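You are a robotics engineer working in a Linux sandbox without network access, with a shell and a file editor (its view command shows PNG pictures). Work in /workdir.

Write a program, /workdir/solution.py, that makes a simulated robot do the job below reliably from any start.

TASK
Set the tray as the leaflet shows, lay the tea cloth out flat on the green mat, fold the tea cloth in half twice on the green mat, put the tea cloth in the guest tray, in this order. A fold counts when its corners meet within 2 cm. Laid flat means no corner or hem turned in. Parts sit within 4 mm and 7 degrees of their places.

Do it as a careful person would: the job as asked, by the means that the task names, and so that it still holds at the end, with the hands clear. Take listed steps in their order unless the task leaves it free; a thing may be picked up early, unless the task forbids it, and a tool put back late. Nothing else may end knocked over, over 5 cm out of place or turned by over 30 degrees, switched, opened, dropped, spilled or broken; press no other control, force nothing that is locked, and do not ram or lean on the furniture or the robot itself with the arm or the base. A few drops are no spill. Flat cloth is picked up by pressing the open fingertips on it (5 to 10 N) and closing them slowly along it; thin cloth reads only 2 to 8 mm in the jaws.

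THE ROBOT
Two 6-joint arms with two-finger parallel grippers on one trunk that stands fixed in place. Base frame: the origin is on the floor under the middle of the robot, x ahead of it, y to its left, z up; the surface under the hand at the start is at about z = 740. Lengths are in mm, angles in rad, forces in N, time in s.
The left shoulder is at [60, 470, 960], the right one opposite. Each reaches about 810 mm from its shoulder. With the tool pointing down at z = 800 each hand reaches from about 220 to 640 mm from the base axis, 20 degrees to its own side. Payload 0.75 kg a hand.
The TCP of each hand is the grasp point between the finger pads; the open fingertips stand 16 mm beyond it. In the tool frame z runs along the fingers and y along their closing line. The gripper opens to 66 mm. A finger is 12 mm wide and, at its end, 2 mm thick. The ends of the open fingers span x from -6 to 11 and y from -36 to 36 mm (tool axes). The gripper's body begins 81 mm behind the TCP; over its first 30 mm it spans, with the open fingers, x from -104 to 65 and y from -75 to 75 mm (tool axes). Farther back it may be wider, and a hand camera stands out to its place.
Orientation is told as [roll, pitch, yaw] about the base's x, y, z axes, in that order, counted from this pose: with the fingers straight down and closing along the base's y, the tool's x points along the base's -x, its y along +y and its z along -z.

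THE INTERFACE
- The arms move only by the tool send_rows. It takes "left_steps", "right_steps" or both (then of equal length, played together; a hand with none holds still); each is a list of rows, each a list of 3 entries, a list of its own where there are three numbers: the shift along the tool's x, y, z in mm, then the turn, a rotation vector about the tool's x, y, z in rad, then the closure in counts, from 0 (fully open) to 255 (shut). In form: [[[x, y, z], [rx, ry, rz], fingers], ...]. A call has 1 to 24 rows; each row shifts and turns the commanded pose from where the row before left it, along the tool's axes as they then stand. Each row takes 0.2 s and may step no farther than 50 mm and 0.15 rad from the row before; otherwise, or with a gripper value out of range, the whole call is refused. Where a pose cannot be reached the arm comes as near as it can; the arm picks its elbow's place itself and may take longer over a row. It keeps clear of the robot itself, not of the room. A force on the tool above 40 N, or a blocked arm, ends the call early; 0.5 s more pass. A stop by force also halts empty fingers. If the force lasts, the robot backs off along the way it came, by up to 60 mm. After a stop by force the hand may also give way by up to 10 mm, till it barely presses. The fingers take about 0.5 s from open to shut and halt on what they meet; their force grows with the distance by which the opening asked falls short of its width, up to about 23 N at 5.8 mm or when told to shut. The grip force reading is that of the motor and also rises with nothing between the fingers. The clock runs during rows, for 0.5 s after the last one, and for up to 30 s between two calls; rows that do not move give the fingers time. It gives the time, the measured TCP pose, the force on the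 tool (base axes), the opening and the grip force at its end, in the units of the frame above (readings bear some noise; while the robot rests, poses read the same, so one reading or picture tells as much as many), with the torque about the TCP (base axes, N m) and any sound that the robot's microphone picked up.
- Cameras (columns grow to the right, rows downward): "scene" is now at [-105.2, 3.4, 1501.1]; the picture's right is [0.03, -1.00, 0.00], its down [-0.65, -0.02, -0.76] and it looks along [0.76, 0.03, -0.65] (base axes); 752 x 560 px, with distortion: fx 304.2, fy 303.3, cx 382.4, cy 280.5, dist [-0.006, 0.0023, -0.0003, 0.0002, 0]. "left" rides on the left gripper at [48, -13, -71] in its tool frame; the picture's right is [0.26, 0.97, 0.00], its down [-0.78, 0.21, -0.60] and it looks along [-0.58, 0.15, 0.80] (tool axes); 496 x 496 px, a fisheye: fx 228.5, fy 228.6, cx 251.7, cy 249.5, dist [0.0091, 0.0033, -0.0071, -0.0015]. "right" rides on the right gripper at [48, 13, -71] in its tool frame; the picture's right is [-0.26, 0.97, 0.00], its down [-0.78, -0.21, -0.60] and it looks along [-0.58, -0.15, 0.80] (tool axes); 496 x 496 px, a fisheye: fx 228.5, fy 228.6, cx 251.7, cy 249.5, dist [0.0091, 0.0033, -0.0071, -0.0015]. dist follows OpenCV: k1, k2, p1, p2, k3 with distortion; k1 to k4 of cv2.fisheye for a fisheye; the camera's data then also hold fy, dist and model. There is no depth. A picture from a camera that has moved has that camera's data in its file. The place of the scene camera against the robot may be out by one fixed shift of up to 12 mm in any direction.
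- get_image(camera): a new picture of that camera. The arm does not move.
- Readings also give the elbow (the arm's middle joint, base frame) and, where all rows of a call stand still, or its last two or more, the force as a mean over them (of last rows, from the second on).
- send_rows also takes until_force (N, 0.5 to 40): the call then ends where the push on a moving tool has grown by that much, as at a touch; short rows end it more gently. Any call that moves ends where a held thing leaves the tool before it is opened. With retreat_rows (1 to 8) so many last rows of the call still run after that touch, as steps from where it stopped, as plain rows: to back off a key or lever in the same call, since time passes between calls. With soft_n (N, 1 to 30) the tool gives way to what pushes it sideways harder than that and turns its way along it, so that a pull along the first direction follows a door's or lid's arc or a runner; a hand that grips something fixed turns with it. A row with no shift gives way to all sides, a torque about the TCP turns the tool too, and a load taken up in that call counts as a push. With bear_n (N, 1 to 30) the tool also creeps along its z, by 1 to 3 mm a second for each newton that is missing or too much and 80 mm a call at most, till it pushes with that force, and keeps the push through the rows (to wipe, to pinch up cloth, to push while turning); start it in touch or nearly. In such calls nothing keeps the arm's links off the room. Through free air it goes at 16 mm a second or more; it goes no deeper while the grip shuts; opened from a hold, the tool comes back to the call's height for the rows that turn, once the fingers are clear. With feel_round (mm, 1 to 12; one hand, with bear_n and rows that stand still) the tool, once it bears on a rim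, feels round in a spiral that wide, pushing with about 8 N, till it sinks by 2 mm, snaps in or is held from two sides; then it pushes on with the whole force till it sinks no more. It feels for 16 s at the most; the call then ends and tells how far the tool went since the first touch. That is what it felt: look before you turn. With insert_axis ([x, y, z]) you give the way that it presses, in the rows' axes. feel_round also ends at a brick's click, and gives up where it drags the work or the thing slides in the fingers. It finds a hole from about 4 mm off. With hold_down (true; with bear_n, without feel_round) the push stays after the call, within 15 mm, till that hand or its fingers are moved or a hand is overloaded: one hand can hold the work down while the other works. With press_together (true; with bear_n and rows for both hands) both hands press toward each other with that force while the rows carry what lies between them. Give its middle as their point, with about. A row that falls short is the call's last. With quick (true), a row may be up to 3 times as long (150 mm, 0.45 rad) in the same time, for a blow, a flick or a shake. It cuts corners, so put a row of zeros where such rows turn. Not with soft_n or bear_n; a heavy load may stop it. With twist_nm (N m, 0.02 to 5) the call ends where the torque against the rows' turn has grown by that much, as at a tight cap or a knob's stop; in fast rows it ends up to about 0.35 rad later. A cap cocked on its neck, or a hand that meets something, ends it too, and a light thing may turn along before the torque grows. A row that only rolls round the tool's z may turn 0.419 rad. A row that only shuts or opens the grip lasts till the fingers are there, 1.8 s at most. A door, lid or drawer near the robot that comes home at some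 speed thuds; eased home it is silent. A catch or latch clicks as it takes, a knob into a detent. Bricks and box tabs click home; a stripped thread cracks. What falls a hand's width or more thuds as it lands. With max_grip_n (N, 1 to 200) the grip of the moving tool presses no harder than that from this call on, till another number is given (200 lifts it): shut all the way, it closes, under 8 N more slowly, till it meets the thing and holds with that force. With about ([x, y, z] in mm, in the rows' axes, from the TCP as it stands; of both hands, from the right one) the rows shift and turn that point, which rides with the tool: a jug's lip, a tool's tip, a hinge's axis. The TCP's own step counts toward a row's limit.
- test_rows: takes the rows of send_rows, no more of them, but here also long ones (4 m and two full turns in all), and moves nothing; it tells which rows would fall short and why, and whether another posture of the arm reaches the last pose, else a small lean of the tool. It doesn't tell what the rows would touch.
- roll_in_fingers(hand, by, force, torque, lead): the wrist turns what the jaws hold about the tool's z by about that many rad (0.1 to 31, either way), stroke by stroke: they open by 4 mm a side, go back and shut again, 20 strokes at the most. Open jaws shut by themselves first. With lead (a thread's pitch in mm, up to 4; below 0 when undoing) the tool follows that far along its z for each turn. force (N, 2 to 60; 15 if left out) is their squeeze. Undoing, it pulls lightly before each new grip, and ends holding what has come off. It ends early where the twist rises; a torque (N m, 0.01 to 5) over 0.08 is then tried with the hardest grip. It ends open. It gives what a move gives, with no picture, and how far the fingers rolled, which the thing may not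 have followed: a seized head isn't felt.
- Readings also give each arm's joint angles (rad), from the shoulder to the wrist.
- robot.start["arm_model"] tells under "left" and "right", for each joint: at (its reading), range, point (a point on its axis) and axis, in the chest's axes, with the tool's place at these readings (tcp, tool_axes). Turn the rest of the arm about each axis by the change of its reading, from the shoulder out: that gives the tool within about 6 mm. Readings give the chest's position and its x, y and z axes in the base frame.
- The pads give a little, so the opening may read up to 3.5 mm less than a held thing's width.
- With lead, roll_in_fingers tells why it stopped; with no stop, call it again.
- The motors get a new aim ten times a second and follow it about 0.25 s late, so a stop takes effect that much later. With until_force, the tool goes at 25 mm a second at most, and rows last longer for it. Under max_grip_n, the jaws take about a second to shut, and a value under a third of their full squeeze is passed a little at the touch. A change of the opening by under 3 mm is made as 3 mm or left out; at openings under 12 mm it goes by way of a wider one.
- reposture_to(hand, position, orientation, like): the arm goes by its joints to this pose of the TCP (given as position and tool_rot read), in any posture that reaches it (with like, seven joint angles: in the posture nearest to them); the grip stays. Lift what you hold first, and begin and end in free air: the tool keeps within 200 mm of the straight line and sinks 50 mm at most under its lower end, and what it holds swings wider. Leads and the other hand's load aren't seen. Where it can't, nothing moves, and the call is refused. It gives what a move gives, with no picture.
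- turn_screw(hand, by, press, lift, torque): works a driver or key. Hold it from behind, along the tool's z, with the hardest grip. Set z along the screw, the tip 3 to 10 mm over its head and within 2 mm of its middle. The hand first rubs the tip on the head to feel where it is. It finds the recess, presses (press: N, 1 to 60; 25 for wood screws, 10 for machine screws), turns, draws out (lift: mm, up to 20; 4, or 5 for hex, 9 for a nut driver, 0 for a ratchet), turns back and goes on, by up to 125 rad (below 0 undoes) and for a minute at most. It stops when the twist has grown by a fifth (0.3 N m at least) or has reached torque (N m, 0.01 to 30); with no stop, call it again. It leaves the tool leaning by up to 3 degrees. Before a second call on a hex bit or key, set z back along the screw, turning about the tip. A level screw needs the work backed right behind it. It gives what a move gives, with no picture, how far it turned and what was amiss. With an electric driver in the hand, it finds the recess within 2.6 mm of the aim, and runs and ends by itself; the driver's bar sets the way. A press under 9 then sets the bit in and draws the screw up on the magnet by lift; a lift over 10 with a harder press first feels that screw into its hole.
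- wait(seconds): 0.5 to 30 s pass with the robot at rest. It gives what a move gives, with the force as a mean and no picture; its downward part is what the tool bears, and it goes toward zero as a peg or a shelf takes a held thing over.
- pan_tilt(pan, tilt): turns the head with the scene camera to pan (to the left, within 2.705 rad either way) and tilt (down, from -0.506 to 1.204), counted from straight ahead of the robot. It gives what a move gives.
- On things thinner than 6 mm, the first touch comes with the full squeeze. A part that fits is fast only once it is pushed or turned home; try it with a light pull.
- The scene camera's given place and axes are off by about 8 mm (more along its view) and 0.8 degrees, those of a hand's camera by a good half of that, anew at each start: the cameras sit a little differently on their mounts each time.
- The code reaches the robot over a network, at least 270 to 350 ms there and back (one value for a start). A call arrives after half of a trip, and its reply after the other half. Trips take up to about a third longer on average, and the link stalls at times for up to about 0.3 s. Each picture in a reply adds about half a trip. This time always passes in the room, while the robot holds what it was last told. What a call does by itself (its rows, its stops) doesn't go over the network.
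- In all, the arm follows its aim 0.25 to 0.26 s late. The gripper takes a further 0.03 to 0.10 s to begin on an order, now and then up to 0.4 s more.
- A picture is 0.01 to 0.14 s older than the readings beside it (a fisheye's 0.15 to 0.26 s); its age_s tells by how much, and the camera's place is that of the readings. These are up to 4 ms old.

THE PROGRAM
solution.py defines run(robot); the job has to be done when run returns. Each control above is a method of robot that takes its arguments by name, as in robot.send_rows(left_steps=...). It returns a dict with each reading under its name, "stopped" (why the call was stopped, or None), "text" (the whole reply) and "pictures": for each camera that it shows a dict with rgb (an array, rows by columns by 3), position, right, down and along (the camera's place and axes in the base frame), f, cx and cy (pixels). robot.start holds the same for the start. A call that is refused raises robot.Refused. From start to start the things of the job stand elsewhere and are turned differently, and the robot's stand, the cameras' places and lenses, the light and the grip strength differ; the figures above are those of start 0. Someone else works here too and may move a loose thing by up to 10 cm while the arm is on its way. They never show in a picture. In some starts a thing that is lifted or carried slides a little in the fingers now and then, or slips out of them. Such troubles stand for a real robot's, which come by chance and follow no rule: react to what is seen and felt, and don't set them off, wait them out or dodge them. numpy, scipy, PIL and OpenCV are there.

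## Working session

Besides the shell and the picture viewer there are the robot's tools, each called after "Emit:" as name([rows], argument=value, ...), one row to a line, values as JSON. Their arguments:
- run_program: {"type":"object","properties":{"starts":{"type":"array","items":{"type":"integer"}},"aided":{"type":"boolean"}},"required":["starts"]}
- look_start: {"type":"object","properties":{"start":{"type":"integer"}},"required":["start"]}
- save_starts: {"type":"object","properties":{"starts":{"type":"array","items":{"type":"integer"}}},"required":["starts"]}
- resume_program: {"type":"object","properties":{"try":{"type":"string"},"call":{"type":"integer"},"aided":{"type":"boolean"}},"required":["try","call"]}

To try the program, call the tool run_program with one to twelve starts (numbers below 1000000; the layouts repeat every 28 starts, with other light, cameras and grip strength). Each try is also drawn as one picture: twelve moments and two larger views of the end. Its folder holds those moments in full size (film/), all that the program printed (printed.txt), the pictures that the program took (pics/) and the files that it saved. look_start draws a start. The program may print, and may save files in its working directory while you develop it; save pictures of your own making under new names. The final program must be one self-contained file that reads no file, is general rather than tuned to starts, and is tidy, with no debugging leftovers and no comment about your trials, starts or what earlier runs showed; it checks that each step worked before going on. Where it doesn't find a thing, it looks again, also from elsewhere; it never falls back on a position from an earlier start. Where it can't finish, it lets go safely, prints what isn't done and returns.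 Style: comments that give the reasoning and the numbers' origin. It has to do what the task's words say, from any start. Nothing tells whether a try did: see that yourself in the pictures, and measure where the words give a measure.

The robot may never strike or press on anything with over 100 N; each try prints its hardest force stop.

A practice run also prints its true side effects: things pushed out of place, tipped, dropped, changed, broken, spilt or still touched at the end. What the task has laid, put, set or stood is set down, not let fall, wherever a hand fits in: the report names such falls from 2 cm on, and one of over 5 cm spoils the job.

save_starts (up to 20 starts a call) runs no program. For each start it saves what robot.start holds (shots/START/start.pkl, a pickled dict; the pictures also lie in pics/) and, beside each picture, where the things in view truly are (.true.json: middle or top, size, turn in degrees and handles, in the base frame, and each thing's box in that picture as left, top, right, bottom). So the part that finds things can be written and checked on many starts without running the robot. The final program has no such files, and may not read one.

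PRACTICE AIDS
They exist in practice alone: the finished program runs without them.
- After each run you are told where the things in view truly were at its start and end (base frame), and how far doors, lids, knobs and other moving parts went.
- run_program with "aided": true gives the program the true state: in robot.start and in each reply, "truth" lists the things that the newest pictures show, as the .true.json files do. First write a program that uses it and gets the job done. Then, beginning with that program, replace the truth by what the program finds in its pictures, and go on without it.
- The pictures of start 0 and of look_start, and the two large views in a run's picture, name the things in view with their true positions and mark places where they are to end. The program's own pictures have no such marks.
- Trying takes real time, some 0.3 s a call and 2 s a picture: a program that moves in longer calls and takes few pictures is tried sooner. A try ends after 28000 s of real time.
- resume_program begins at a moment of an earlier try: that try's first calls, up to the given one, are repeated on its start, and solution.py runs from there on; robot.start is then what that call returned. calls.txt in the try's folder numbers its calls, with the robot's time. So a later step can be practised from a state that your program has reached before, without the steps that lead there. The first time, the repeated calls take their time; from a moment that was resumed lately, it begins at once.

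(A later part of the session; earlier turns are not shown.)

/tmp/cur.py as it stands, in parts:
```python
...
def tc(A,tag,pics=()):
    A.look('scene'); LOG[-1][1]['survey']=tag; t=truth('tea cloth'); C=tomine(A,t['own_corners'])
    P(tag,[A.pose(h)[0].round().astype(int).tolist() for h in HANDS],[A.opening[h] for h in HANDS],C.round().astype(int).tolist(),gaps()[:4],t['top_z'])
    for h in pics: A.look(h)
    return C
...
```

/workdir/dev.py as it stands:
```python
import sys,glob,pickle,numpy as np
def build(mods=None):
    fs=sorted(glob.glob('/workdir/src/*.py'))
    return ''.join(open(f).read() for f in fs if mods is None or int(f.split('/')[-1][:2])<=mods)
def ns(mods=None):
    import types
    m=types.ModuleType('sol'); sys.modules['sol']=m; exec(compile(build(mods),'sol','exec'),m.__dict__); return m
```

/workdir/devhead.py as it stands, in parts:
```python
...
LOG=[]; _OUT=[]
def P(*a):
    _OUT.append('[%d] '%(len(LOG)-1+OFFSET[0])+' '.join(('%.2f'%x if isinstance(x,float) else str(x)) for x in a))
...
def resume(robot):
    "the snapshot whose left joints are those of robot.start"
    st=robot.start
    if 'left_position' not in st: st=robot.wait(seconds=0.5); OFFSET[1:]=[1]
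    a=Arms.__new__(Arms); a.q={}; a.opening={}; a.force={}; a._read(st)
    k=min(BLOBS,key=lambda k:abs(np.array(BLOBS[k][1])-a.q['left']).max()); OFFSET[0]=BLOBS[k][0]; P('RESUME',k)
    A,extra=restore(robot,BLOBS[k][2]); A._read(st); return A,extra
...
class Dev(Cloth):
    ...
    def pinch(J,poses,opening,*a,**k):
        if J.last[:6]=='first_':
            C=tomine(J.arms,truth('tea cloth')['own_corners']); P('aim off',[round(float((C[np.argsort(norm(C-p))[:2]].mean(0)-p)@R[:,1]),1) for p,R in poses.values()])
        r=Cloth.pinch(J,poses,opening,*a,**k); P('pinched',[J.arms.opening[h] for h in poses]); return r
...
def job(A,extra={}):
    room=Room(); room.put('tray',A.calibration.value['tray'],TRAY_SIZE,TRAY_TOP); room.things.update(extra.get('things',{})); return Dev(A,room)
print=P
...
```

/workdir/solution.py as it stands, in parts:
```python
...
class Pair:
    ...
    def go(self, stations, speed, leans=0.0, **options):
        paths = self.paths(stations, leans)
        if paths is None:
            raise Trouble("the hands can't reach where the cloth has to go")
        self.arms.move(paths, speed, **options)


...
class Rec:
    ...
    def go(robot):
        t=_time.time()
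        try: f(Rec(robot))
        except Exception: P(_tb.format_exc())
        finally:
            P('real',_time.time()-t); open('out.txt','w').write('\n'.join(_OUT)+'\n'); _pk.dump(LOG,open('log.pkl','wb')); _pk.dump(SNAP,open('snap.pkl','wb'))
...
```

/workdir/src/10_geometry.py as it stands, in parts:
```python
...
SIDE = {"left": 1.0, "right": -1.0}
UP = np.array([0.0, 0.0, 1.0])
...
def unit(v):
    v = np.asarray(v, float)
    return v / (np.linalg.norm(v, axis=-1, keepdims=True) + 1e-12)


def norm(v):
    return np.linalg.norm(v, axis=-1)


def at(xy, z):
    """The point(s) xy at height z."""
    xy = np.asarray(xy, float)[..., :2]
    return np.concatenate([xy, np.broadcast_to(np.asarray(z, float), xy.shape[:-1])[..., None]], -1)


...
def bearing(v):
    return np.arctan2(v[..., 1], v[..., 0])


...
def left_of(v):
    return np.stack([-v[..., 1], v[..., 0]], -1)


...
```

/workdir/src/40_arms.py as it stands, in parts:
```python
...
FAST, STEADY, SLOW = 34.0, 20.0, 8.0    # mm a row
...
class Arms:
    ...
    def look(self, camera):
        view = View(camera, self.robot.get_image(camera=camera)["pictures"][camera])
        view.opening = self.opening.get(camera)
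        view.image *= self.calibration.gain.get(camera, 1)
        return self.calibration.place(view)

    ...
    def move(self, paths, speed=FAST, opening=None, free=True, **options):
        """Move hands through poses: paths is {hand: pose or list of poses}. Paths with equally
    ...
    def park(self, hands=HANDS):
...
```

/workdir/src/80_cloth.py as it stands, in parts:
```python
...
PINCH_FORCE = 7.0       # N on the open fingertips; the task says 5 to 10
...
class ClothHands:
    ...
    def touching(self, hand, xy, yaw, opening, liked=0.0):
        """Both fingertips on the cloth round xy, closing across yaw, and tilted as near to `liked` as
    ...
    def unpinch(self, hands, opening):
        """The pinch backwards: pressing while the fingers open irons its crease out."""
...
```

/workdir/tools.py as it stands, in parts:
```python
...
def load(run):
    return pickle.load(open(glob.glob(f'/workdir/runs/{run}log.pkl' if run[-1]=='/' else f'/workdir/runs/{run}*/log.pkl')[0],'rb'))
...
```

```bash
cd /workdir; cat devhead.py exp/common2.py exp/e62.py go.sh; cat sv.py sm.py
```

```text
# ---- dev harness
import pickle as _pk, sys as _sys, time as _time, traceback as _tb, base64 as _b64
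np.set_printoptions(precision=1,suppress=True,linewidth=220)
LOG=[]; _OUT=[]
def P(*a):
    _OUT.append('[%d] '%(len(LOG)-1+OFFSET[0])+' '.join(('%.2f'%x if isinstance(x,float) else str(x)) for x in a))
OFFSET=[0]
class Rec:
    def __init__(s,robot): s._r=robot; s.start=robot.start; s.Refused=robot.Refused; LOG.append(('start',None,robot.start))
    def __getattr__(s,n):
        def f(**k):
            r=getattr(s._r,n)(**k); LOG.append((n,k,r))
            if r.get('stopped'): P('STOP',r['stopped'][:110])
            for l in r['text'].split('\n'):
                if 'reach' in l or 'sound' in l or 'short' in l: P('TEXT',l[:160])
            return r
        return f
def truth(name,arms=None):
    for n,k,r in LOG[::-1]:
        for t in r.get('truth') or []:
            if t['name']==name: return t
def tomine(arms,p):
    m=np.array(truth('green mat')['top'],float); p=np.array(p,float)
    return at(world(arms.calibration.value['mat'],p[...,:2]-m[:2]),p[...,2])
SNAP={}
def snap(arms,**extra):
    d={k:v for k,v in arms.__dict__.items() if k not in('robot','reply','calibration')}
    SNAP[len(LOG)-1+OFFSET[0]]=_pk.dumps((d,arms.calibration.value,dict(extra,gain=arms.calibration.gain))); P('SNAP')
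def restore(robot,blob):
    d,v,extra=_pk.loads(_b64.b64decode(blob)); a=Arms.__new__(Arms); a.__dict__.update(d); a.robot=robot
    a.calibration=Calibration(v['mat'],v['tray']); a.calibration.value=v; a.calibration.gain=extra.get('gain',{}); return a,extra
def harness(f):
    def go(robot):
        t=_time.time()
        try: f(Rec(robot))
        except Exception: P(_tb.format_exc())
        finally:
            P('real',_time.time()-t); open('out.txt','w').write('\n'.join(_OUT)+'\n'); _pk.dump(LOG,open('log.pkl','wb')); _pk.dump(SNAP,open('snap.pkl','wb'))
    return go
def cl(A,tag=''):
    A.look('scene'); t=truth('tea cloth'); P('CLOTH',tag,np.array(t['own_corners']).astype(int).tolist(),t['lies_open'],t['top_z'],{k:v for k,v in t.items() if k not in('name','centre','corners','top_z','own_corners','lies_open')}); return tomine(A,t['own_corners'])
def err(A,h,pose,tag=''): p,R=A.pose(h); P(tag,h,'err',p-pose[0],np.degrees(turn_of(R@pose[1].T)),'F',A.force[h],'w',A.opening[h],A.reply[h+'_grasp_force'],A.reply['time'])

def resume(robot):
    "the snapshot whose left joints are those of robot.start"
    st=robot.start
    if 'left_position' not in st: st=robot.wait(seconds=0.5); OFFSET[1:]=[1]
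    a=Arms.__new__(Arms); a.q={}; a.opening={}; a.force={}; a._read(st)
    k=min(BLOBS,key=lambda k:abs(np.array(BLOBS[k][1])-a.q['left']).max()); OFFSET[0]=BLOBS[k][0]; P('RESUME',k)
    A,extra=restore(robot,BLOBS[k][2]); A._read(st); return A,extra
def sides_of(c): c=np.array(c,float)[:,:2]; return norm(c-np.roll(c,-1,0)).round().astype(int).tolist()
def gaps():
    c=np.array(truth('tea cloth')['own_corners'],float); d=[norm(c[i,:2]-c[j,:2]) for i,j in ((0,1),(3,2),(0,3),(1,2),(0,2),(1,3))]
    return np.round(d).astype(int).tolist()
def traced(name):
    def f(self,*a,**k):
        P('>',name,*[x for x in a if isinstance(x,(bool,str,Trouble,np.bool_))],*[{h:c.tip.round().tolist() for h,c in x.items()} for x in a if isinstance(x,dict) and isinstance(list(x.values())[0],Corner)],*([{h:(p[0][0][:2].round().tolist(),(p[-1][0]-p[0][0])[:2].round().tolist()) for h,p in a[0].items()}] if name=='stroke' else []))
        self.last=name; return getattr(Cloth,name)(self,*a,**k)
    return f
class Dev(Cloth):
    last='in'
    def survey(J):
        s=Cloth.survey(J); t=truth('tea cloth'); LOG[-1][1]['survey']=J.last[:6]; c=s.square()
        P('SURVEY',J.last,'t',int(J.arms.reply['time']),'area %.2f'%(s.area/9e4),'lack %.1f'%J.lack_of(s,c) if c else 'box %d %d'%tuple(s.size),t['lies_open'],t['top_z'],np.array(t['own_corners']).astype(int).tolist(),gaps()); snap(J.arms,things=J.room.things)
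        if J.arms.reply['time']>globals().get('LIMIT',1e9): raise TimeoutError
        return s
    def bear_down(J,poses,force):
        r=Cloth.bear_down(J,poses,force); A=J.arms
        if J.last[:6] in('first_','second','into_t','out_of'):
            P('press',*[(h[0],'x %.1f y %.1f z %.1f roll %.1f tilt %.0f F %.0f up %.0f'%(*((A.pose(h)[0]-p)@R)[:2],(A.pose(h)[0]-p)[2],np.degrees(A.pose(h)[1][2,1]),np.degrees(np.arccos(-R[2,2])),A.force[h][2],r[h])) for h,(p,R) in poses.items()])
        return r
    def pinch(J,poses,opening,*a,**k):
        if J.last[:6]=='first_':
            C=tomine(J.arms,truth('tea cloth')['own_corners']); P('aim off',[round(float((C[np.argsort(norm(C-p))[:2]].mean(0)-p)@R[:,1]),1) for p,R in poses.values()])
        r=Cloth.pinch(J,poses,opening,*a,**k); P('pinched',[J.arms.opening[h] for h in poses]); return r
    def check_halves(J,poses):
        A=J.arms; A.grip(HANDS,[0]); o=[]
        for h in HANDS:
            v=A.look(h); LOG[-1][1]['survey']='halves'; p,R=A.pose(h); C=tomine(A,truth('tea cloth')['own_corners']); C=C[np.argsort(norm(C-p))[:2]]; sh=Shape.seen(v,p,420.,scale=.7)
            a=heading(yaw_of(R)+np.pi/2); a*=np.sign(a[0]); C=C[np.argsort(C[:,0])]; seen=[sh.nearest(c[:2],25) for c in C] if sh else [None]
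            o.append((h[0],'true',((C-p)[:,:2]@a).round().tolist(),C[:,2].tolist(),'seen',all(seen) and [round((c.tip-p[:2])@a) for c in seen]))
        P('halves',*o)
    def scoop(J,corner,yaw):
        r=Cloth.scoop(J,corner,yaw); C=st(J.arms,'scooped %d'%r); return r
    def strip(J,shape):
        J.measured=None; r=Cloth.strip(J,shape); P('strip',r,J.measured); return r
    def packet(J,shape,yaw):
        J.measured=None; r=Cloth.packet(J,shape,yaw); P('packet',r,J.measured); return r
    def pick_end(J,place):
        r=Cloth.pick_end(J,place); C=st(J.arms,'picked'); p,R=J.arms.pose('right'); h=np.argsort(norm(C-p))[:2]; P('tilt',r,'in hand',((C[h]-p)@R).round().tolist()); return r
    def see_foot(J,goal):
        r=Cloth.see_foot(J,goal); LOG[-1][1]['survey']='foot'; C=tomine(J.arms,truth('tea cloth')['own_corners']); P('foot goal',goal,'seen',r,'%.2f'%r[2],'true',C.round().astype(int).tolist(),gaps()[:4]); return r
    def see_corners(J,view,foot):
        r=Cloth.see_corners(view,foot); LOG[-1][1]['survey']='corners'; C=tomine(J.arms,truth('tea cloth')['own_corners']); P('corners seen',r.round().tolist(),'true',C.round().astype(int).tolist(),gaps()[:4]); return r
for n in ('recover','out_of_basket','draw_out','hang_and_lay','stroke','slide_for_pick','first_fold','second_fold','into_tray'): setattr(Dev,n,traced(n))
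def job(A,extra={}):
    room=Room(); room.put('tray',A.calibration.value['tray'],TRAY_SIZE,TRAY_TOP); room.things.update(extra.get('things',{})); return Dev(A,room)
print=P
def st(A,tag,pics=False):
    A.look('scene'); LOG[-1][1]['survey']=tag; t=truth('tea cloth'); c=tomine(A,t['own_corners']); ps=[A.pose(h)[0] for h in HANDS]
    P(tag,'tips',np.round(ps).astype(int).tolist(),'w',[A.opening[h] for h in HANDS],'C',c.round().astype(int).tolist(),gaps()[:4],t['top_z'])
    if pics: A.look('left'); A.look('right')
    return c
def tc(A,tag,pics=()):
    A.look('scene'); LOG[-1][1]['survey']=tag; t=truth('tea cloth'); C=tomine(A,t['own_corners'])
    P(tag,[A.pose(h)[0].round().astype(int).tolist() for h in HANDS],[A.opening[h] for h in HANDS],C.round().astype(int).tolist(),gaps()[:4],t['top_z'])
    for h in pics: A.look(h)
    return C
def scoop_axes(yaw,tilt):
    "fingers swung toward yaw, closing in that plane; camera on the right of yaw... "
    return tool_axes(yaw-np.pi/2,tilt,yaw)
def scoop_pose(xy,z,yaw,tilt,w):
    R=scoop_axes(yaw,tilt); up=R[:,1]*np.sign(R[2,1]); return at(xy,z)+up*w/2,R
def tp(A,name):
    t=truth(name); c=tomine(A,t['centre']); c[2]=t['foot_top_z'][0]; return c,t['tilt'],t['foot_top_z'][1]
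def ptraced(name):
    def f(self,*a,**k):
        P('>',name,'t',int(self.arms.reply['time']),*[x.name if isinstance(x,Part) else x for x in a if isinstance(x,(str,Part,Trouble))])
        if self.arms.reply['time']>globals().get('LIMIT',1e9): raise TimeoutError
        return getattr(Setting,name)(self,*a,**k)
    return f
_measure=Part.measure
def measure(part,view,spot,rise=1.0,lean=0.02):
    r=_measure(part,view,spot,rise,lean); LOG[-1][1]['survey']=part.name; LOG[-1][1]['guess']=spot; LOG[-1][1]['mode']=(rise,lean); c,tilt,top=tp(ARMS[0],part.name); c[2]=(c[2]+top-part.height)/2
    P('measure',part.name,(rise,lean),'true',c,'tilt',tilt,'guess',spot-c,'seen',r and (r[0]-c,round(np.degrees(r[1]))),part.inliers)
    if FALLBACK and norm(c-spot)<20 and (r is None or (norm(r[0]-c)>(5 if rise>1 else 4) or lean>.1)): return c,np.radians(tilt)
    return r
FALLBACK=True
Part.measure=measure; ARMS=[]
class DevS(Setting):
    def survey(J,part):
        Setting.survey(J,part); P('survey',{p.name:((s-tp(J.arms,p.name)[0]).round().tolist(),tp(J.arms,p.name)[1]) for p,s in J.spots.items()}); snap(J.arms,things=J.room.things,spots={p.name:s for p,s in J.spots.items()},done=[p.name for p in J.done])
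    def check_grip(J,hand,part):
        A=J.arms; A.look(hand); p,R=A.pose(hand); c,tilt,top=tp(A,part.name); P('grip',hand,A.opening[hand],'tilt %.2f'%np.arccos(-R[2,2]),'in hand',(c-p)@R,'part',c,tilt); Setting.check_grip(J,hand,part)
    def release(J,hand,part,spot):
        A=J.arms; A.look(hand); c,tilt,top=tp(A,part.name); P('release',hand,'F',A.force[hand],'off',c-spot,tilt,top); Setting.release(J,hand,part,spot)
for n in ('recover','relay','seat','take','carry'): setattr(DevS,n,ptraced(n))
def setting(A,extra={}):
    ARMS[:]=[A]; room=Room(); room.put('tray',A.calibration.value['tray'],TRAY_SIZE,TRAY_TOP); room.things.update(extra.get('things',{})); J=DevS(A,room); byname={p.name:p for p in PARTS}
    J.spots={byname[n]:s for n,s in extra.get('spots',{}).items()}; J.done=[byname[n] for n in extra.get('done',[])]; return J
def layout(robot):
    c=[t for t in robot.start['truth'] if t['name']=='bamboo basket']
    return min(BASKETS,key=lambda k:norm(np.array(BASKETS[k])-c[0]['centre'][:2])) if c else 7
BASKETS={0:(418,321),1:(386,236),2:(368,294),3:(369,230),4:(385,255),5:(374,207),6:(383,272),8:(382,160),9:(378,328),10:(401,279),11:(394,220),12:(373,202),13:(379,234),14:(394,307),15:(348,253),16:(390,286),17:(387,272),18:(399,380),19:(368,185),20:(394,311),21:(380,235),22:(363,362),23:(356,79),24:(383,172),25:(348,158),26:(367,235),27:(422,222)}

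@harness
def run(robot):
    lay=layout(robot); A=Arms(robot); calibrate(A); P('layout',lay,'t',A.reply['time'])
    if lay in (0,3,10,11,15,23):
        J=setting(A); J.set_tray(); A.park(); A.look('scene')
        P('DONE',A.reply['time'],{p.name:((tp(A,p.name)[0]-J.seat_of(p)[0]).round(1).tolist(),tp(A,p.name)[1]) for p in PARTS}); return
    J=job(A); t=A.calibration.value['tray']
    J.room.put('mug',np.r_[world(t,[103,-50]),0],(60,60),860.,30.); J.room.put('bowl',np.r_[world(t,[103,50]),0],(60,60),780.,30.)
    J.fold_and_stow(); P('DONE',gaps(),local(J.tray,J.survey().place)-COMPARTMENT)
#!/bin/bash
# go.sh exp.py 'PARAMS' snaps...
f=$1; p=$2; shift 2; (echo "$p"; cat $f) > /tmp/cur.py; python3 mk.py /tmp/cur.py "$@"
"sv.py run starts n: the first n surveys, top view"
import sys; from tools import *
import dev
S=dev.ns(); ims=[]; n0,n1=[int(x) for x in sys.argv[3].split(':')]
for s in sys.argv[2].split(','):
    run=f'{sys.argv[1]}_start{s}/'; V,c,_=views(run,S); L=load(run); row=[]; last=None
    for i,v in V.items():
        if 'survey' not in L[i][1] or v.name!='scene' or 'tea cloth' not in v.truth: continue
        T=v.truth; C=np.array(T['tea cloth']['own_corners'],float)
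        if last is not None and abs(C-last).max()<3: continue
        last=C.copy(); C[:,:2]=S.world(c.value['mat'],C[:,:2]-T['green mat']['top'][:2])
        p=S.Plan(v,c.value['mat'][:2]+[-10,60],(460,560),742,1.8); im=up(p.image,.6); h,w=im.shape[:2]
        for k,q in enumerate(C):
            r,cc=(v.on_plane(v.project(q),742)[:2]-p.origin)/1.8; cv2.circle(im,(int(w-1-cc),int(h-1-r)),4,[(255,0,0),(255,255,0),(0,255,255),(255,0,255)][k],1)
        cv2.putText(im,'%s:%d %s'%(s,i,L[i][1]['survey']),(3,14),0,.5,(255,255,0),1); row.append(im)
    row=row[n0:n1]; ims+=row+[np.zeros((5,5,3),np.uint8)]*(n1-n0-len(row))
sheet(ims,min(n1-n0,6),'a')
"sm.py run [start]: short account"
import sys,glob,re
for d in sorted(glob.glob(f'runs/{sys.argv[1]}_start*'),key=lambda d:int(d.split('start')[1])):
    if len(sys.argv)>2 and d.split('start')[1] not in sys.argv[2].split(','): continue
    o=[]
    for l in open(d+'/out.txt'):
        m=re.match(r'\[(\d+)\] (.*)',l)
        if not m:
            if 'Error' in l or 'Trouble' in l: o.append('!!'+l.strip()[:70])
            continue
        n,t=m.groups(); w=t.split()
        if w[0]=='SURVEY':
            k=re.search(r'area (\S+) (lack (\S+)|box \d+ \d+) (\S+)',t); g=eval(t[t.rindex('['):])
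            o.append('%s%s'%(k[4][1:] if k[4][0]=='0' else k[4],'/L'+k[3] if k[3] else '')+(str(g).replace(' ','') if w[1] in('second_fold','into_tray') else str(sorted(g)[:2]).replace(' ','') if w[1]=='first_fold' else '')+('@'+n if w[1] in ('first_fold','second_fold') else ''))
        elif w[0]=='>': o.append({'hang_and_lay':'H'+''.join(x[0] for x in w[2:4]),'stroke':'s','out_of_basket':'B','draw_out':'D','first_fold':'F1','second_fold':'F2','into_tray':'T','slide_for_pick':'SL','recover':'R(%s@%s)'%(' '.join(w[2:])[-38:],n)}.get(w[1],w[1]))
        elif w[0] in('strip','packet') and w[1]=='None': o.append('no-'+w[0])
        elif w[0] in('DONE','real'): o.append(t)
    print(d[5:],' '.join(o))
```

```bash
cd /workdir
cat mk.py; grep -h "SURVEY first_fold" runs/085_start{9,14,18,21,26}/out.txt; python3 - <<'E'
import pickle
L=pickle.load(open('runs/085_start14/log.pkl','rb'))
for t in L[0][2]['truth']: print(t)
E
cat > exp/e63.py <<'E'

def inhand(A,h,tag):
    C=tc(A,tag); p,R=A.pose(h); k=np.argsort(norm(C-p))[:2]; P('  in hand',h,A.opening[h],k,((C[k]-p)@R).round().tolist())
@harness
def run(robot):
    global PINCH_FORCE
    A,extra=resume(robot); J=job(A,extra)
    for hand,inner,outer,force in (('right',41,8,7),('left',56,8,7),('right',41,8,14),('left',33,8,7)):
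        C=tc(A,'before %s %d %d %d'%(hand,inner,outer,force))[:,:2]; k=np.argsort(C[:,1]*-SIDE[hand]); ends=C[k[:2]]
        along=unit(C[k[2:]].mean(0)-ends.mean(0)); out=left_of(along)*SIDE[hand]
        spot=along*((ends@along).min()+(inner-outer)/2)+out*((ends@out).min()-17); w=inner+outer
        pose=J.touching(hand,spot,bearing(out),w); PINCH_FORCE=force
        J.pinch({hand:pose},w); inhand(A,hand,'pinched'); A.look(hand); LOG[-1][1]['survey']='p'
        A.move({hand:(pose[0]+at(20*along,70),pose[1])},SLOW); inhand(A,hand,'lifted'); A.look(hand); LOG[-1][1]['survey']='l'
        A.move({hand:(pose[0]+12*UP,pose[1])},SLOW); PINCH_FORCE=7; J.unpinch([hand],w); A.park([hand])
    tc(A,'end')
E
./go.sh exp/e63.py 'LIMIT=2000' 085_start14:113 2>&1 | tail -3
```

```text
"mk.py exp.py [run_dir:call ...]: dev build; snapshots are keyed by the robot's time and left position"
import sys,pickle,base64,glob; from dev import build
s=build()+open('devhead.py').read(); B={}
for a in sys.argv[2:]:
    d,c=a.split(':'); c=int(c); sn=pickle.load(open(f'runs/{d}/snap.pkl','rb'))
    B[a]=(c,pickle.loads(sn[c])[0]['q']['left'].tolist(),base64.b64encode(sn[c]))
s+='BLOBS=%r\n'%B
s+=open(sys.argv[1]).read(); compile(s,'s','exec'); open('solution.py','w').write(s)
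[131] SURVEY first_fold t 296 area 0.48 box 156 308 0.52 756.00 [[472, 206, 745], [471, -94, 741], [474, -98, 745], [467, 202, 746]] [300, 300, 6, 5, 304, 296]
[113] SURVEY first_fold t 268 area 0.48 box 157 309 0.52 756.00 [[473, 127, 744], [475, -173, 741], [474, -176, 746], [468, 124, 745]] [300, 300, 6, 3, 303, 297]
[150] SURVEY first_fold t 348 area 0.48 box 158 308 0.52 756.00 [[471, -112, 742], [469, -105, 743], [474, 189, 742], [472, 187, 741]] [7, 3, 299, 294, 301, 292]
[137] SURVEY first_fold t 316 area 0.47 box 156 310 0.52 756.00 [[472, -197, 746], [470, -190, 749], [474, 106, 742], [473, 105, 741]] [7, 1, 302, 296, 303, 295]
[146] SURVEY first_fold t 326 area 0.49 box 156 309 0.53 755.00 [[473, 127, 742], [471, 123, 741], [469, -174, 742], [466, -170, 748]] [4, 5, 297, 297, 301, 293]
{'name': 'drip bowl', 'centre': [545.0, 394.0, 755.0], 'size': [56.0, 55.0, 30.0], 'yaw': 175.0, 'tilt': 0, 'foot_top_z': [740.0, 770.0]}
{'name': 'tea mug', 'centre': [604.0, 204.0, 777.0], 'size': [56.0, 56.0, 74.0], 'yaw': -75.0, 'tilt': 0, 'foot_top_z': [740.0, 814.0]}
{'name': 'tea infuser', 'centre': [726.0, 281.0, 764.0], 'size': [56.0, 56.0, 49.0], 'yaw': 142.0, 'tilt': 0, 'foot_top_z': [740.0, 789.0]}
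{'name': 'mug lid', 'centre': [609.0, 306.0, 754.0], 'size': [56.0, 56.0, 28.0], 'yaw': -152.0, 'tilt': 0, 'foot_top_z': [740.0, 768.0]}
{'name': 'tea cloth', 'centre': [392.0, 307.0, 760.0], 'corners': [[314.0, 390.0, 763.0], [327.0, 214.0, 749.0], [476.0, 225.0, 745.0], [467.0, 399.0, 745.0]], 'top_z': 791.0, 'own_corners': [[312.0, 383.0, 750.0], [327.0, 214.0, 749.0], [462.0, 222.0, 745.0], [467.0, 399.0, 745.0]], 'lies_open': 0.32}
{'name': 'green mat', 'top': [465.0, -70.0, 740.0], 'size': [400.0, 380.0], 'yaw': -90.0}
{'name': 'tray', 'top': [413.0, -400.0, 746.0], 'size': [190.0, 190.0], 'yaw': -90.0}
{'name': 'bamboo basket', 'centre': [394.0, 307.0, 755.0], 'size': [200.0, 180.0, 30.0], 'yaw': -87.0, 'tilt': 0, 'foot_top_z': [740.0, 770.0]}
```

Emit:
resume_program(try="085_start14", call=113, aided=true)

```text
start 14: the program ran to its end; ended at 269 s after 0 calls; force stops 0; side effects: none; picture: runs/086_start14/film.png
truly, at the start (base frame, mm): drip bowl middle [545.0, 394.0, 755.0], turned 175.0 degrees; tea mug middle [604.0, 204.0, 777.0], turned -75.0 degrees; tea infuser middle [726.0, 281.0, 764.0], turned 142.0 degrees; mug lid middle [609.0, 306.0, 754.0], turned -152.0 degrees; tea cloth middle [392.0, 307.0, 760.0], its own corners [[312.0, 383.0, 750.0], [327.0, 214.0, 749.0], [462.0, 222.0, 745.0], [467.0, 399.0, 745.0]], 32% lying open; green mat top [465.0, -70.0, 740.0], turned -90.0 degrees; tray top [413.0, -400.0, 746.0], turned -90.0 degrees; bamboo basket middle [394.0, 307.0, 755.0], turned -87.0 degrees
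truly, at the end (base frame, mm): drip bowl middle [545.0, 394.0, 755.0], turned 175.0 degrees; tea mug middle [604.0, 204.0, 777.0], turned -75.0 degrees; tea infuser middle [726.0, 281.0, 764.0], turned 142.0 degrees; mug lid middle [609.0, 306.0, 754.0], turned -152.0 degrees; tea cloth middle [402.0, -28.0, 743.0], its own corners [[473.0, 127.0, 744.0], [475.0, -173.0, 741.0], [474.0, -176.0, 746.0], [468.0, 124.0, 745.0]], 52% lying open; green mat top [465.0, -70.0, 740.0], turned -90.0 degrees; tray top [413.0, -400.0, 746.0], turned -90.0 degrees; guest tray middle [460.0, -400.0, 748.0], turned 180.0 degrees; bamboo basket middle [394.0, 307.0, 755.0], turned -87.0 degrees
```

```bash
cd /workdir; cat runs/086*/out.txt; cat t14.py
```

```text
[113] RESUME 085_start14:113
[113] Traceback (most recent call last):
  File "solution.py", line 2474, in go
    try: f(Rec(robot))
         ~^^^^^^^^^^^^
  File "solution.py", line 2553, in run
    C=tc(A,'before %s %d %d %d'%(hand,inner,outer,force))[:,:2]; k=np.argsort(C[:,1]*-SIDE[hand]); ends=C[k[:2]]
      ^^
NameError: name 'tc' is not defined

[113] real 0.01
import sys; from tools import *
import dev
S=dev.ns(); ims=[]
for spec in sys.argv[1:]:
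    run,idx=spec.split(':'); run+='/'
    L=load(run); 
    for i in map(int,idx.split(',')):
        n,k,r=L[i]; c=r['pictures'][k['camera']]
        im=cv2.resize(c['rgb'][60:400,80:420],(480,480),interpolation=cv2.INTER_CUBIC); im=(255*(im/255.)**.7).astype(np.uint8).copy(); cv2.putText(im,'%s %d'%(run,i),(3,14),0,.5,(255,255,0),1); ims.append(im)
sheet(ims,4,'a')
```

```bash
cd /workdir; cat > b.sh <<'E'
#!/bin/bash
# b.sh eNN 'PARAMS' snaps...
e=$1; p=$2; shift 2; cat exp/common2.py exp/$e.py > /tmp/e.py; ./go.sh /tmp/e.py "$p" "$@" 2>&1 | tail -3; python3 -m pyflakes solution.py 2>/dev/null | grep -i undefined
E
chmod +x b.sh; ./b.sh e63 'LIMIT=2000' 085_start14:113; python3 -c "import pyflakes" 2>&1; which gcc cc g++ clang; python3 -c "import numba" 2>&1
```

```text
Traceback (most recent call last):
  File "<string>", line 1, in <module>
    import pyflakes
ModuleNotFoundError: No module named 'pyflakes'
Traceback (most recent call last):
  File "<string>", line 1, in <module>
    import numba
ModuleNotFoundError: No module named 'numba'which: no gcc in (/usr/local/sbin:/usr/local/bin:/usr/sbin:/usr/bin:/sbin:/bin)
which: no cc in (/usr/local/sbin:/usr/local/bin:/usr/sbin:/usr/bin:/sbin:/bin)
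which: no g++ in (/usr/local/sbin:/usr/local/bin:/usr/sbin:/usr/bin:/sbin:/bin)
which: no clang in (/usr/local/sbin:/usr/local/bin:/usr/sbin:/usr/bin:/sbin:/bin)
```

Emit:
resume_program(try="085_start14", call=113, aided=true)

```text
start 14: the program ran to its end; ended at 438 s after 74 calls; force stops 0; side effects: none; picture: runs/087_start14/film.png
truly, at the start (base frame, mm): drip bowl middle [545.0, 394.0, 755.0], turned 175.0 degrees; tea mug middle [604.0, 204.0, 777.0], turned -75.0 degrees; tea infuser middle [726.0, 281.0, 764.0], turned 142.0 degrees; mug lid middle [609.0, 306.0, 754.0], turned -152.0 degrees; tea cloth middle [392.0, 307.0, 760.0], its own corners [[312.0, 383.0, 750.0], [327.0, 214.0, 749.0], [462.0, 222.0, 745.0], [467.0, 399.0, 745.0]], 32% lying open; green mat top [465.0, -70.0, 740.0], turned -90.0 degrees; tray top [413.0, -400.0, 746.0], turned -90.0 degrees; bamboo basket middle [394.0, 307.0, 755.0], turned -87.0 degrees
truly, at the end (base frame, mm): drip bowl middle [545.0, 394.0, 755.0], turned 175.0 degrees; tea mug middle [604.0, 204.0, 777.0], turned -75.0 degrees; tea infuser middle [726.0, 281.0, 764.0], turned 142.0 degrees; mug lid middle [609.0, 306.0, 754.0], turned -152.0 degrees; tea cloth middle [434.0, -36.0, 746.0], its own corners [[505.0, 90.0, 751.0], [502.0, -159.0, 742.0], [506.0, -167.0, 749.0], [502.0, 94.0, 753.0]], 46% lying open; green mat top [465.0, -70.0, 740.0], turned -90.0 degrees; tray top [413.0, -400.0, 746.0], turned -90.0 degrees; guest tray middle [460.0, -400.0, 748.0], turned 180.0 degrees; bamboo basket middle [394.0, 307.0, 755.0], turned -87.0 degrees
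```

```bash
cd /workdir; cat runs/087*/out.txt
```

```text
[113] RESUME 085_start14:113
[114] before right 41 8 7 [[292, 639, 985], [289, -641, 983]] [60.1, 59.8] [[472, 127, 744], [474, -173, 741], [473, -176, 746], [467, 124, 745]] [300, 300, 6, 3] 756.00
[119] pinched [2.2]
[120] pinched [[293, 640, 987], [456, -160, 756]] [60.1, 2.2] [[481, 105, 745], [477, -190, 741], [475, -161, 767], [481, 94, 746]] [295, 255, 11, 29] 771.00
[120]   in hand right 2.20 [2 1] [[-19.0, -1.0, -11.0], [-21.0, -30.0, 15.0]]
[123] lifted [[293, 640, 987], [457, -142, 811]] [60.1, 2.2] [[481, 104, 745], [479, -191, 741], [476, -142, 822], [483, 91, 746]] [295, 233, 13, 49] 826.00
[123]   in hand right 2.20 [2 1] [[-19.0, -0.0, -11.0], [-21.0, -49.0, 70.0]]
[130] before left 56 8 7 [[293, 640, 987], [292, -641, 985]] [60.1, 49.4] [[481, 104, 745], [488, -180, 742], [484, -180, 756], [482, 92, 747]] [284, 272, 12, 4] 760.00
[135] pinched [3.6]
[136] pinched [[463, 81, 755], [292, -642, 986]] [3.6, 49.4] [[472, 82, 767], [494, -164, 741], [488, -165, 753], [478, 83, 770]] [247, 248, 6, 6] 781.00
[136]   in hand left 3.60 [0 3] [[-9.0, 1.0, -12.0], [-15.0, 2.0, -15.0]]
[139] lifted [[464, 60, 813], [292, -642, 986]] [3.6, 49.4] [[472, 61, 825], [494, -161, 741], [488, -162, 754], [478, 62, 828]] [223, 224, 6, 6] 839.00
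[139]   in hand left 3.60 [0 3] [[-8.0, 1.0, -12.0], [-14.0, 2.0, -15.0]]
[146] before right 41 8 14 [[291, 639, 987], [293, -642, 986]] [64.2, 49.4] [[492, 94, 749], [494, -159, 741], [489, -160, 753], [489, 96, 747]] [253, 256, 4, 5] 766.00
[154] pinched [3.1]
[155] pinched [[292, 640, 988], [471, -143, 756]] [64.2, 3.1] [[497, 94, 748], [491, -143, 755], [494, -146, 772], [500, 90, 748]] [237, 236, 5, 4] 784.00
[155]   in hand right 3.10 [1 2] [[-20.0, 0.0, 1.0], [-23.0, -3.0, -16.0]]
[158] lifted [[292, 640, 989], [472, -124, 809]] [64.2, 3.1] [[498, 93, 748], [492, -125, 808], [496, -127, 825], [500, 89, 748]] [218, 216, 4, 4] 837.00
[158]   in hand right 3.10 [1 2] [[-20.0, -0.0, 1.0], [-23.0, -3.0, -16.0]]
[165] before left 33 8 7 [[292, 641, 989], [289, -641, 981]] [64.2, 49.1] [[498, 92, 748], [500, -156, 742], [506, -162, 749], [500, 89, 748]] [248, 251, 4, 8] 770.00
[168] STOP stopped in row 8 (left hand): the held thing left the tool; the commanded pose is now the measured one
[171] pinched [8.6]
[172] pinched [[483, 76, 770], [290, -641, 982]] [8.6, 49.1] [[499, 80, 783], [501, -158, 742], [506, -166, 749], [496, 80, 788]] [238, 246, 3, 9] 791.00
[172]   in hand left 8.60 [0 3] [[-16.0, 4.0, -13.0], [-13.0, 4.0, -18.0]]
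[175] lifted [[484, 58, 817], [290, -642, 982]] [8.6, 49.1] [[499, 62, 830], [500, -159, 742], [505, -167, 749], [497, 62, 835]] [221, 229, 2, 9] 835.00
[175]   in hand left 8.60 [0 3] [[-15.0, 4.0, -12.0], [-13.0, 4.0, -17.0]]
[187] end [[290, 639, 986], [290, -641, 982]] [41.3, 49.1] [[504, 90, 751], [501, -159, 742], [505, -167, 749], [501, 94, 753]] [249, 261, 5, 9] 764.00
[187] real 278.81
```

```bash
cd /workdir; python3 - <<'E'
from tools import *
L=load('087_start14/')
print([(i,k.get('camera'),k.get('survey')) for i,(n,k,r) in enumerate(L) if n=='get_image'])
E
python3 t14.py 087_start14:8,11,24,27,43,46,60,63
```

```text
[(1, 'scene', 'before right 41 8 7'), (7, 'scene', 'pinched'), (8, 'right', 'p'), (10, 'scene', 'lifted'), (11, 'right', 'l'), (17, 'scene', 'before left 56 8 7'), (23, 'scene', 'pinched'), (24, 'left', 'p'), (26, 'scene', 'lifted'), (27, 'left', 'l'), (33, 'scene', 'before right 41 8 14'), (42, 'scene', 'pinched'), (43, 'right', 'p'), (45, 'scene', 'lifted'), (46, 'right', 'l'), (52, 'scene', 'before left 33 8 7'), (59, 'scene', 'pinched'), (60, 'left', 'p'), (62, 'scene', 'lifted'), (63, 'left', 'l'), (74, 'scene', 'end')]
```

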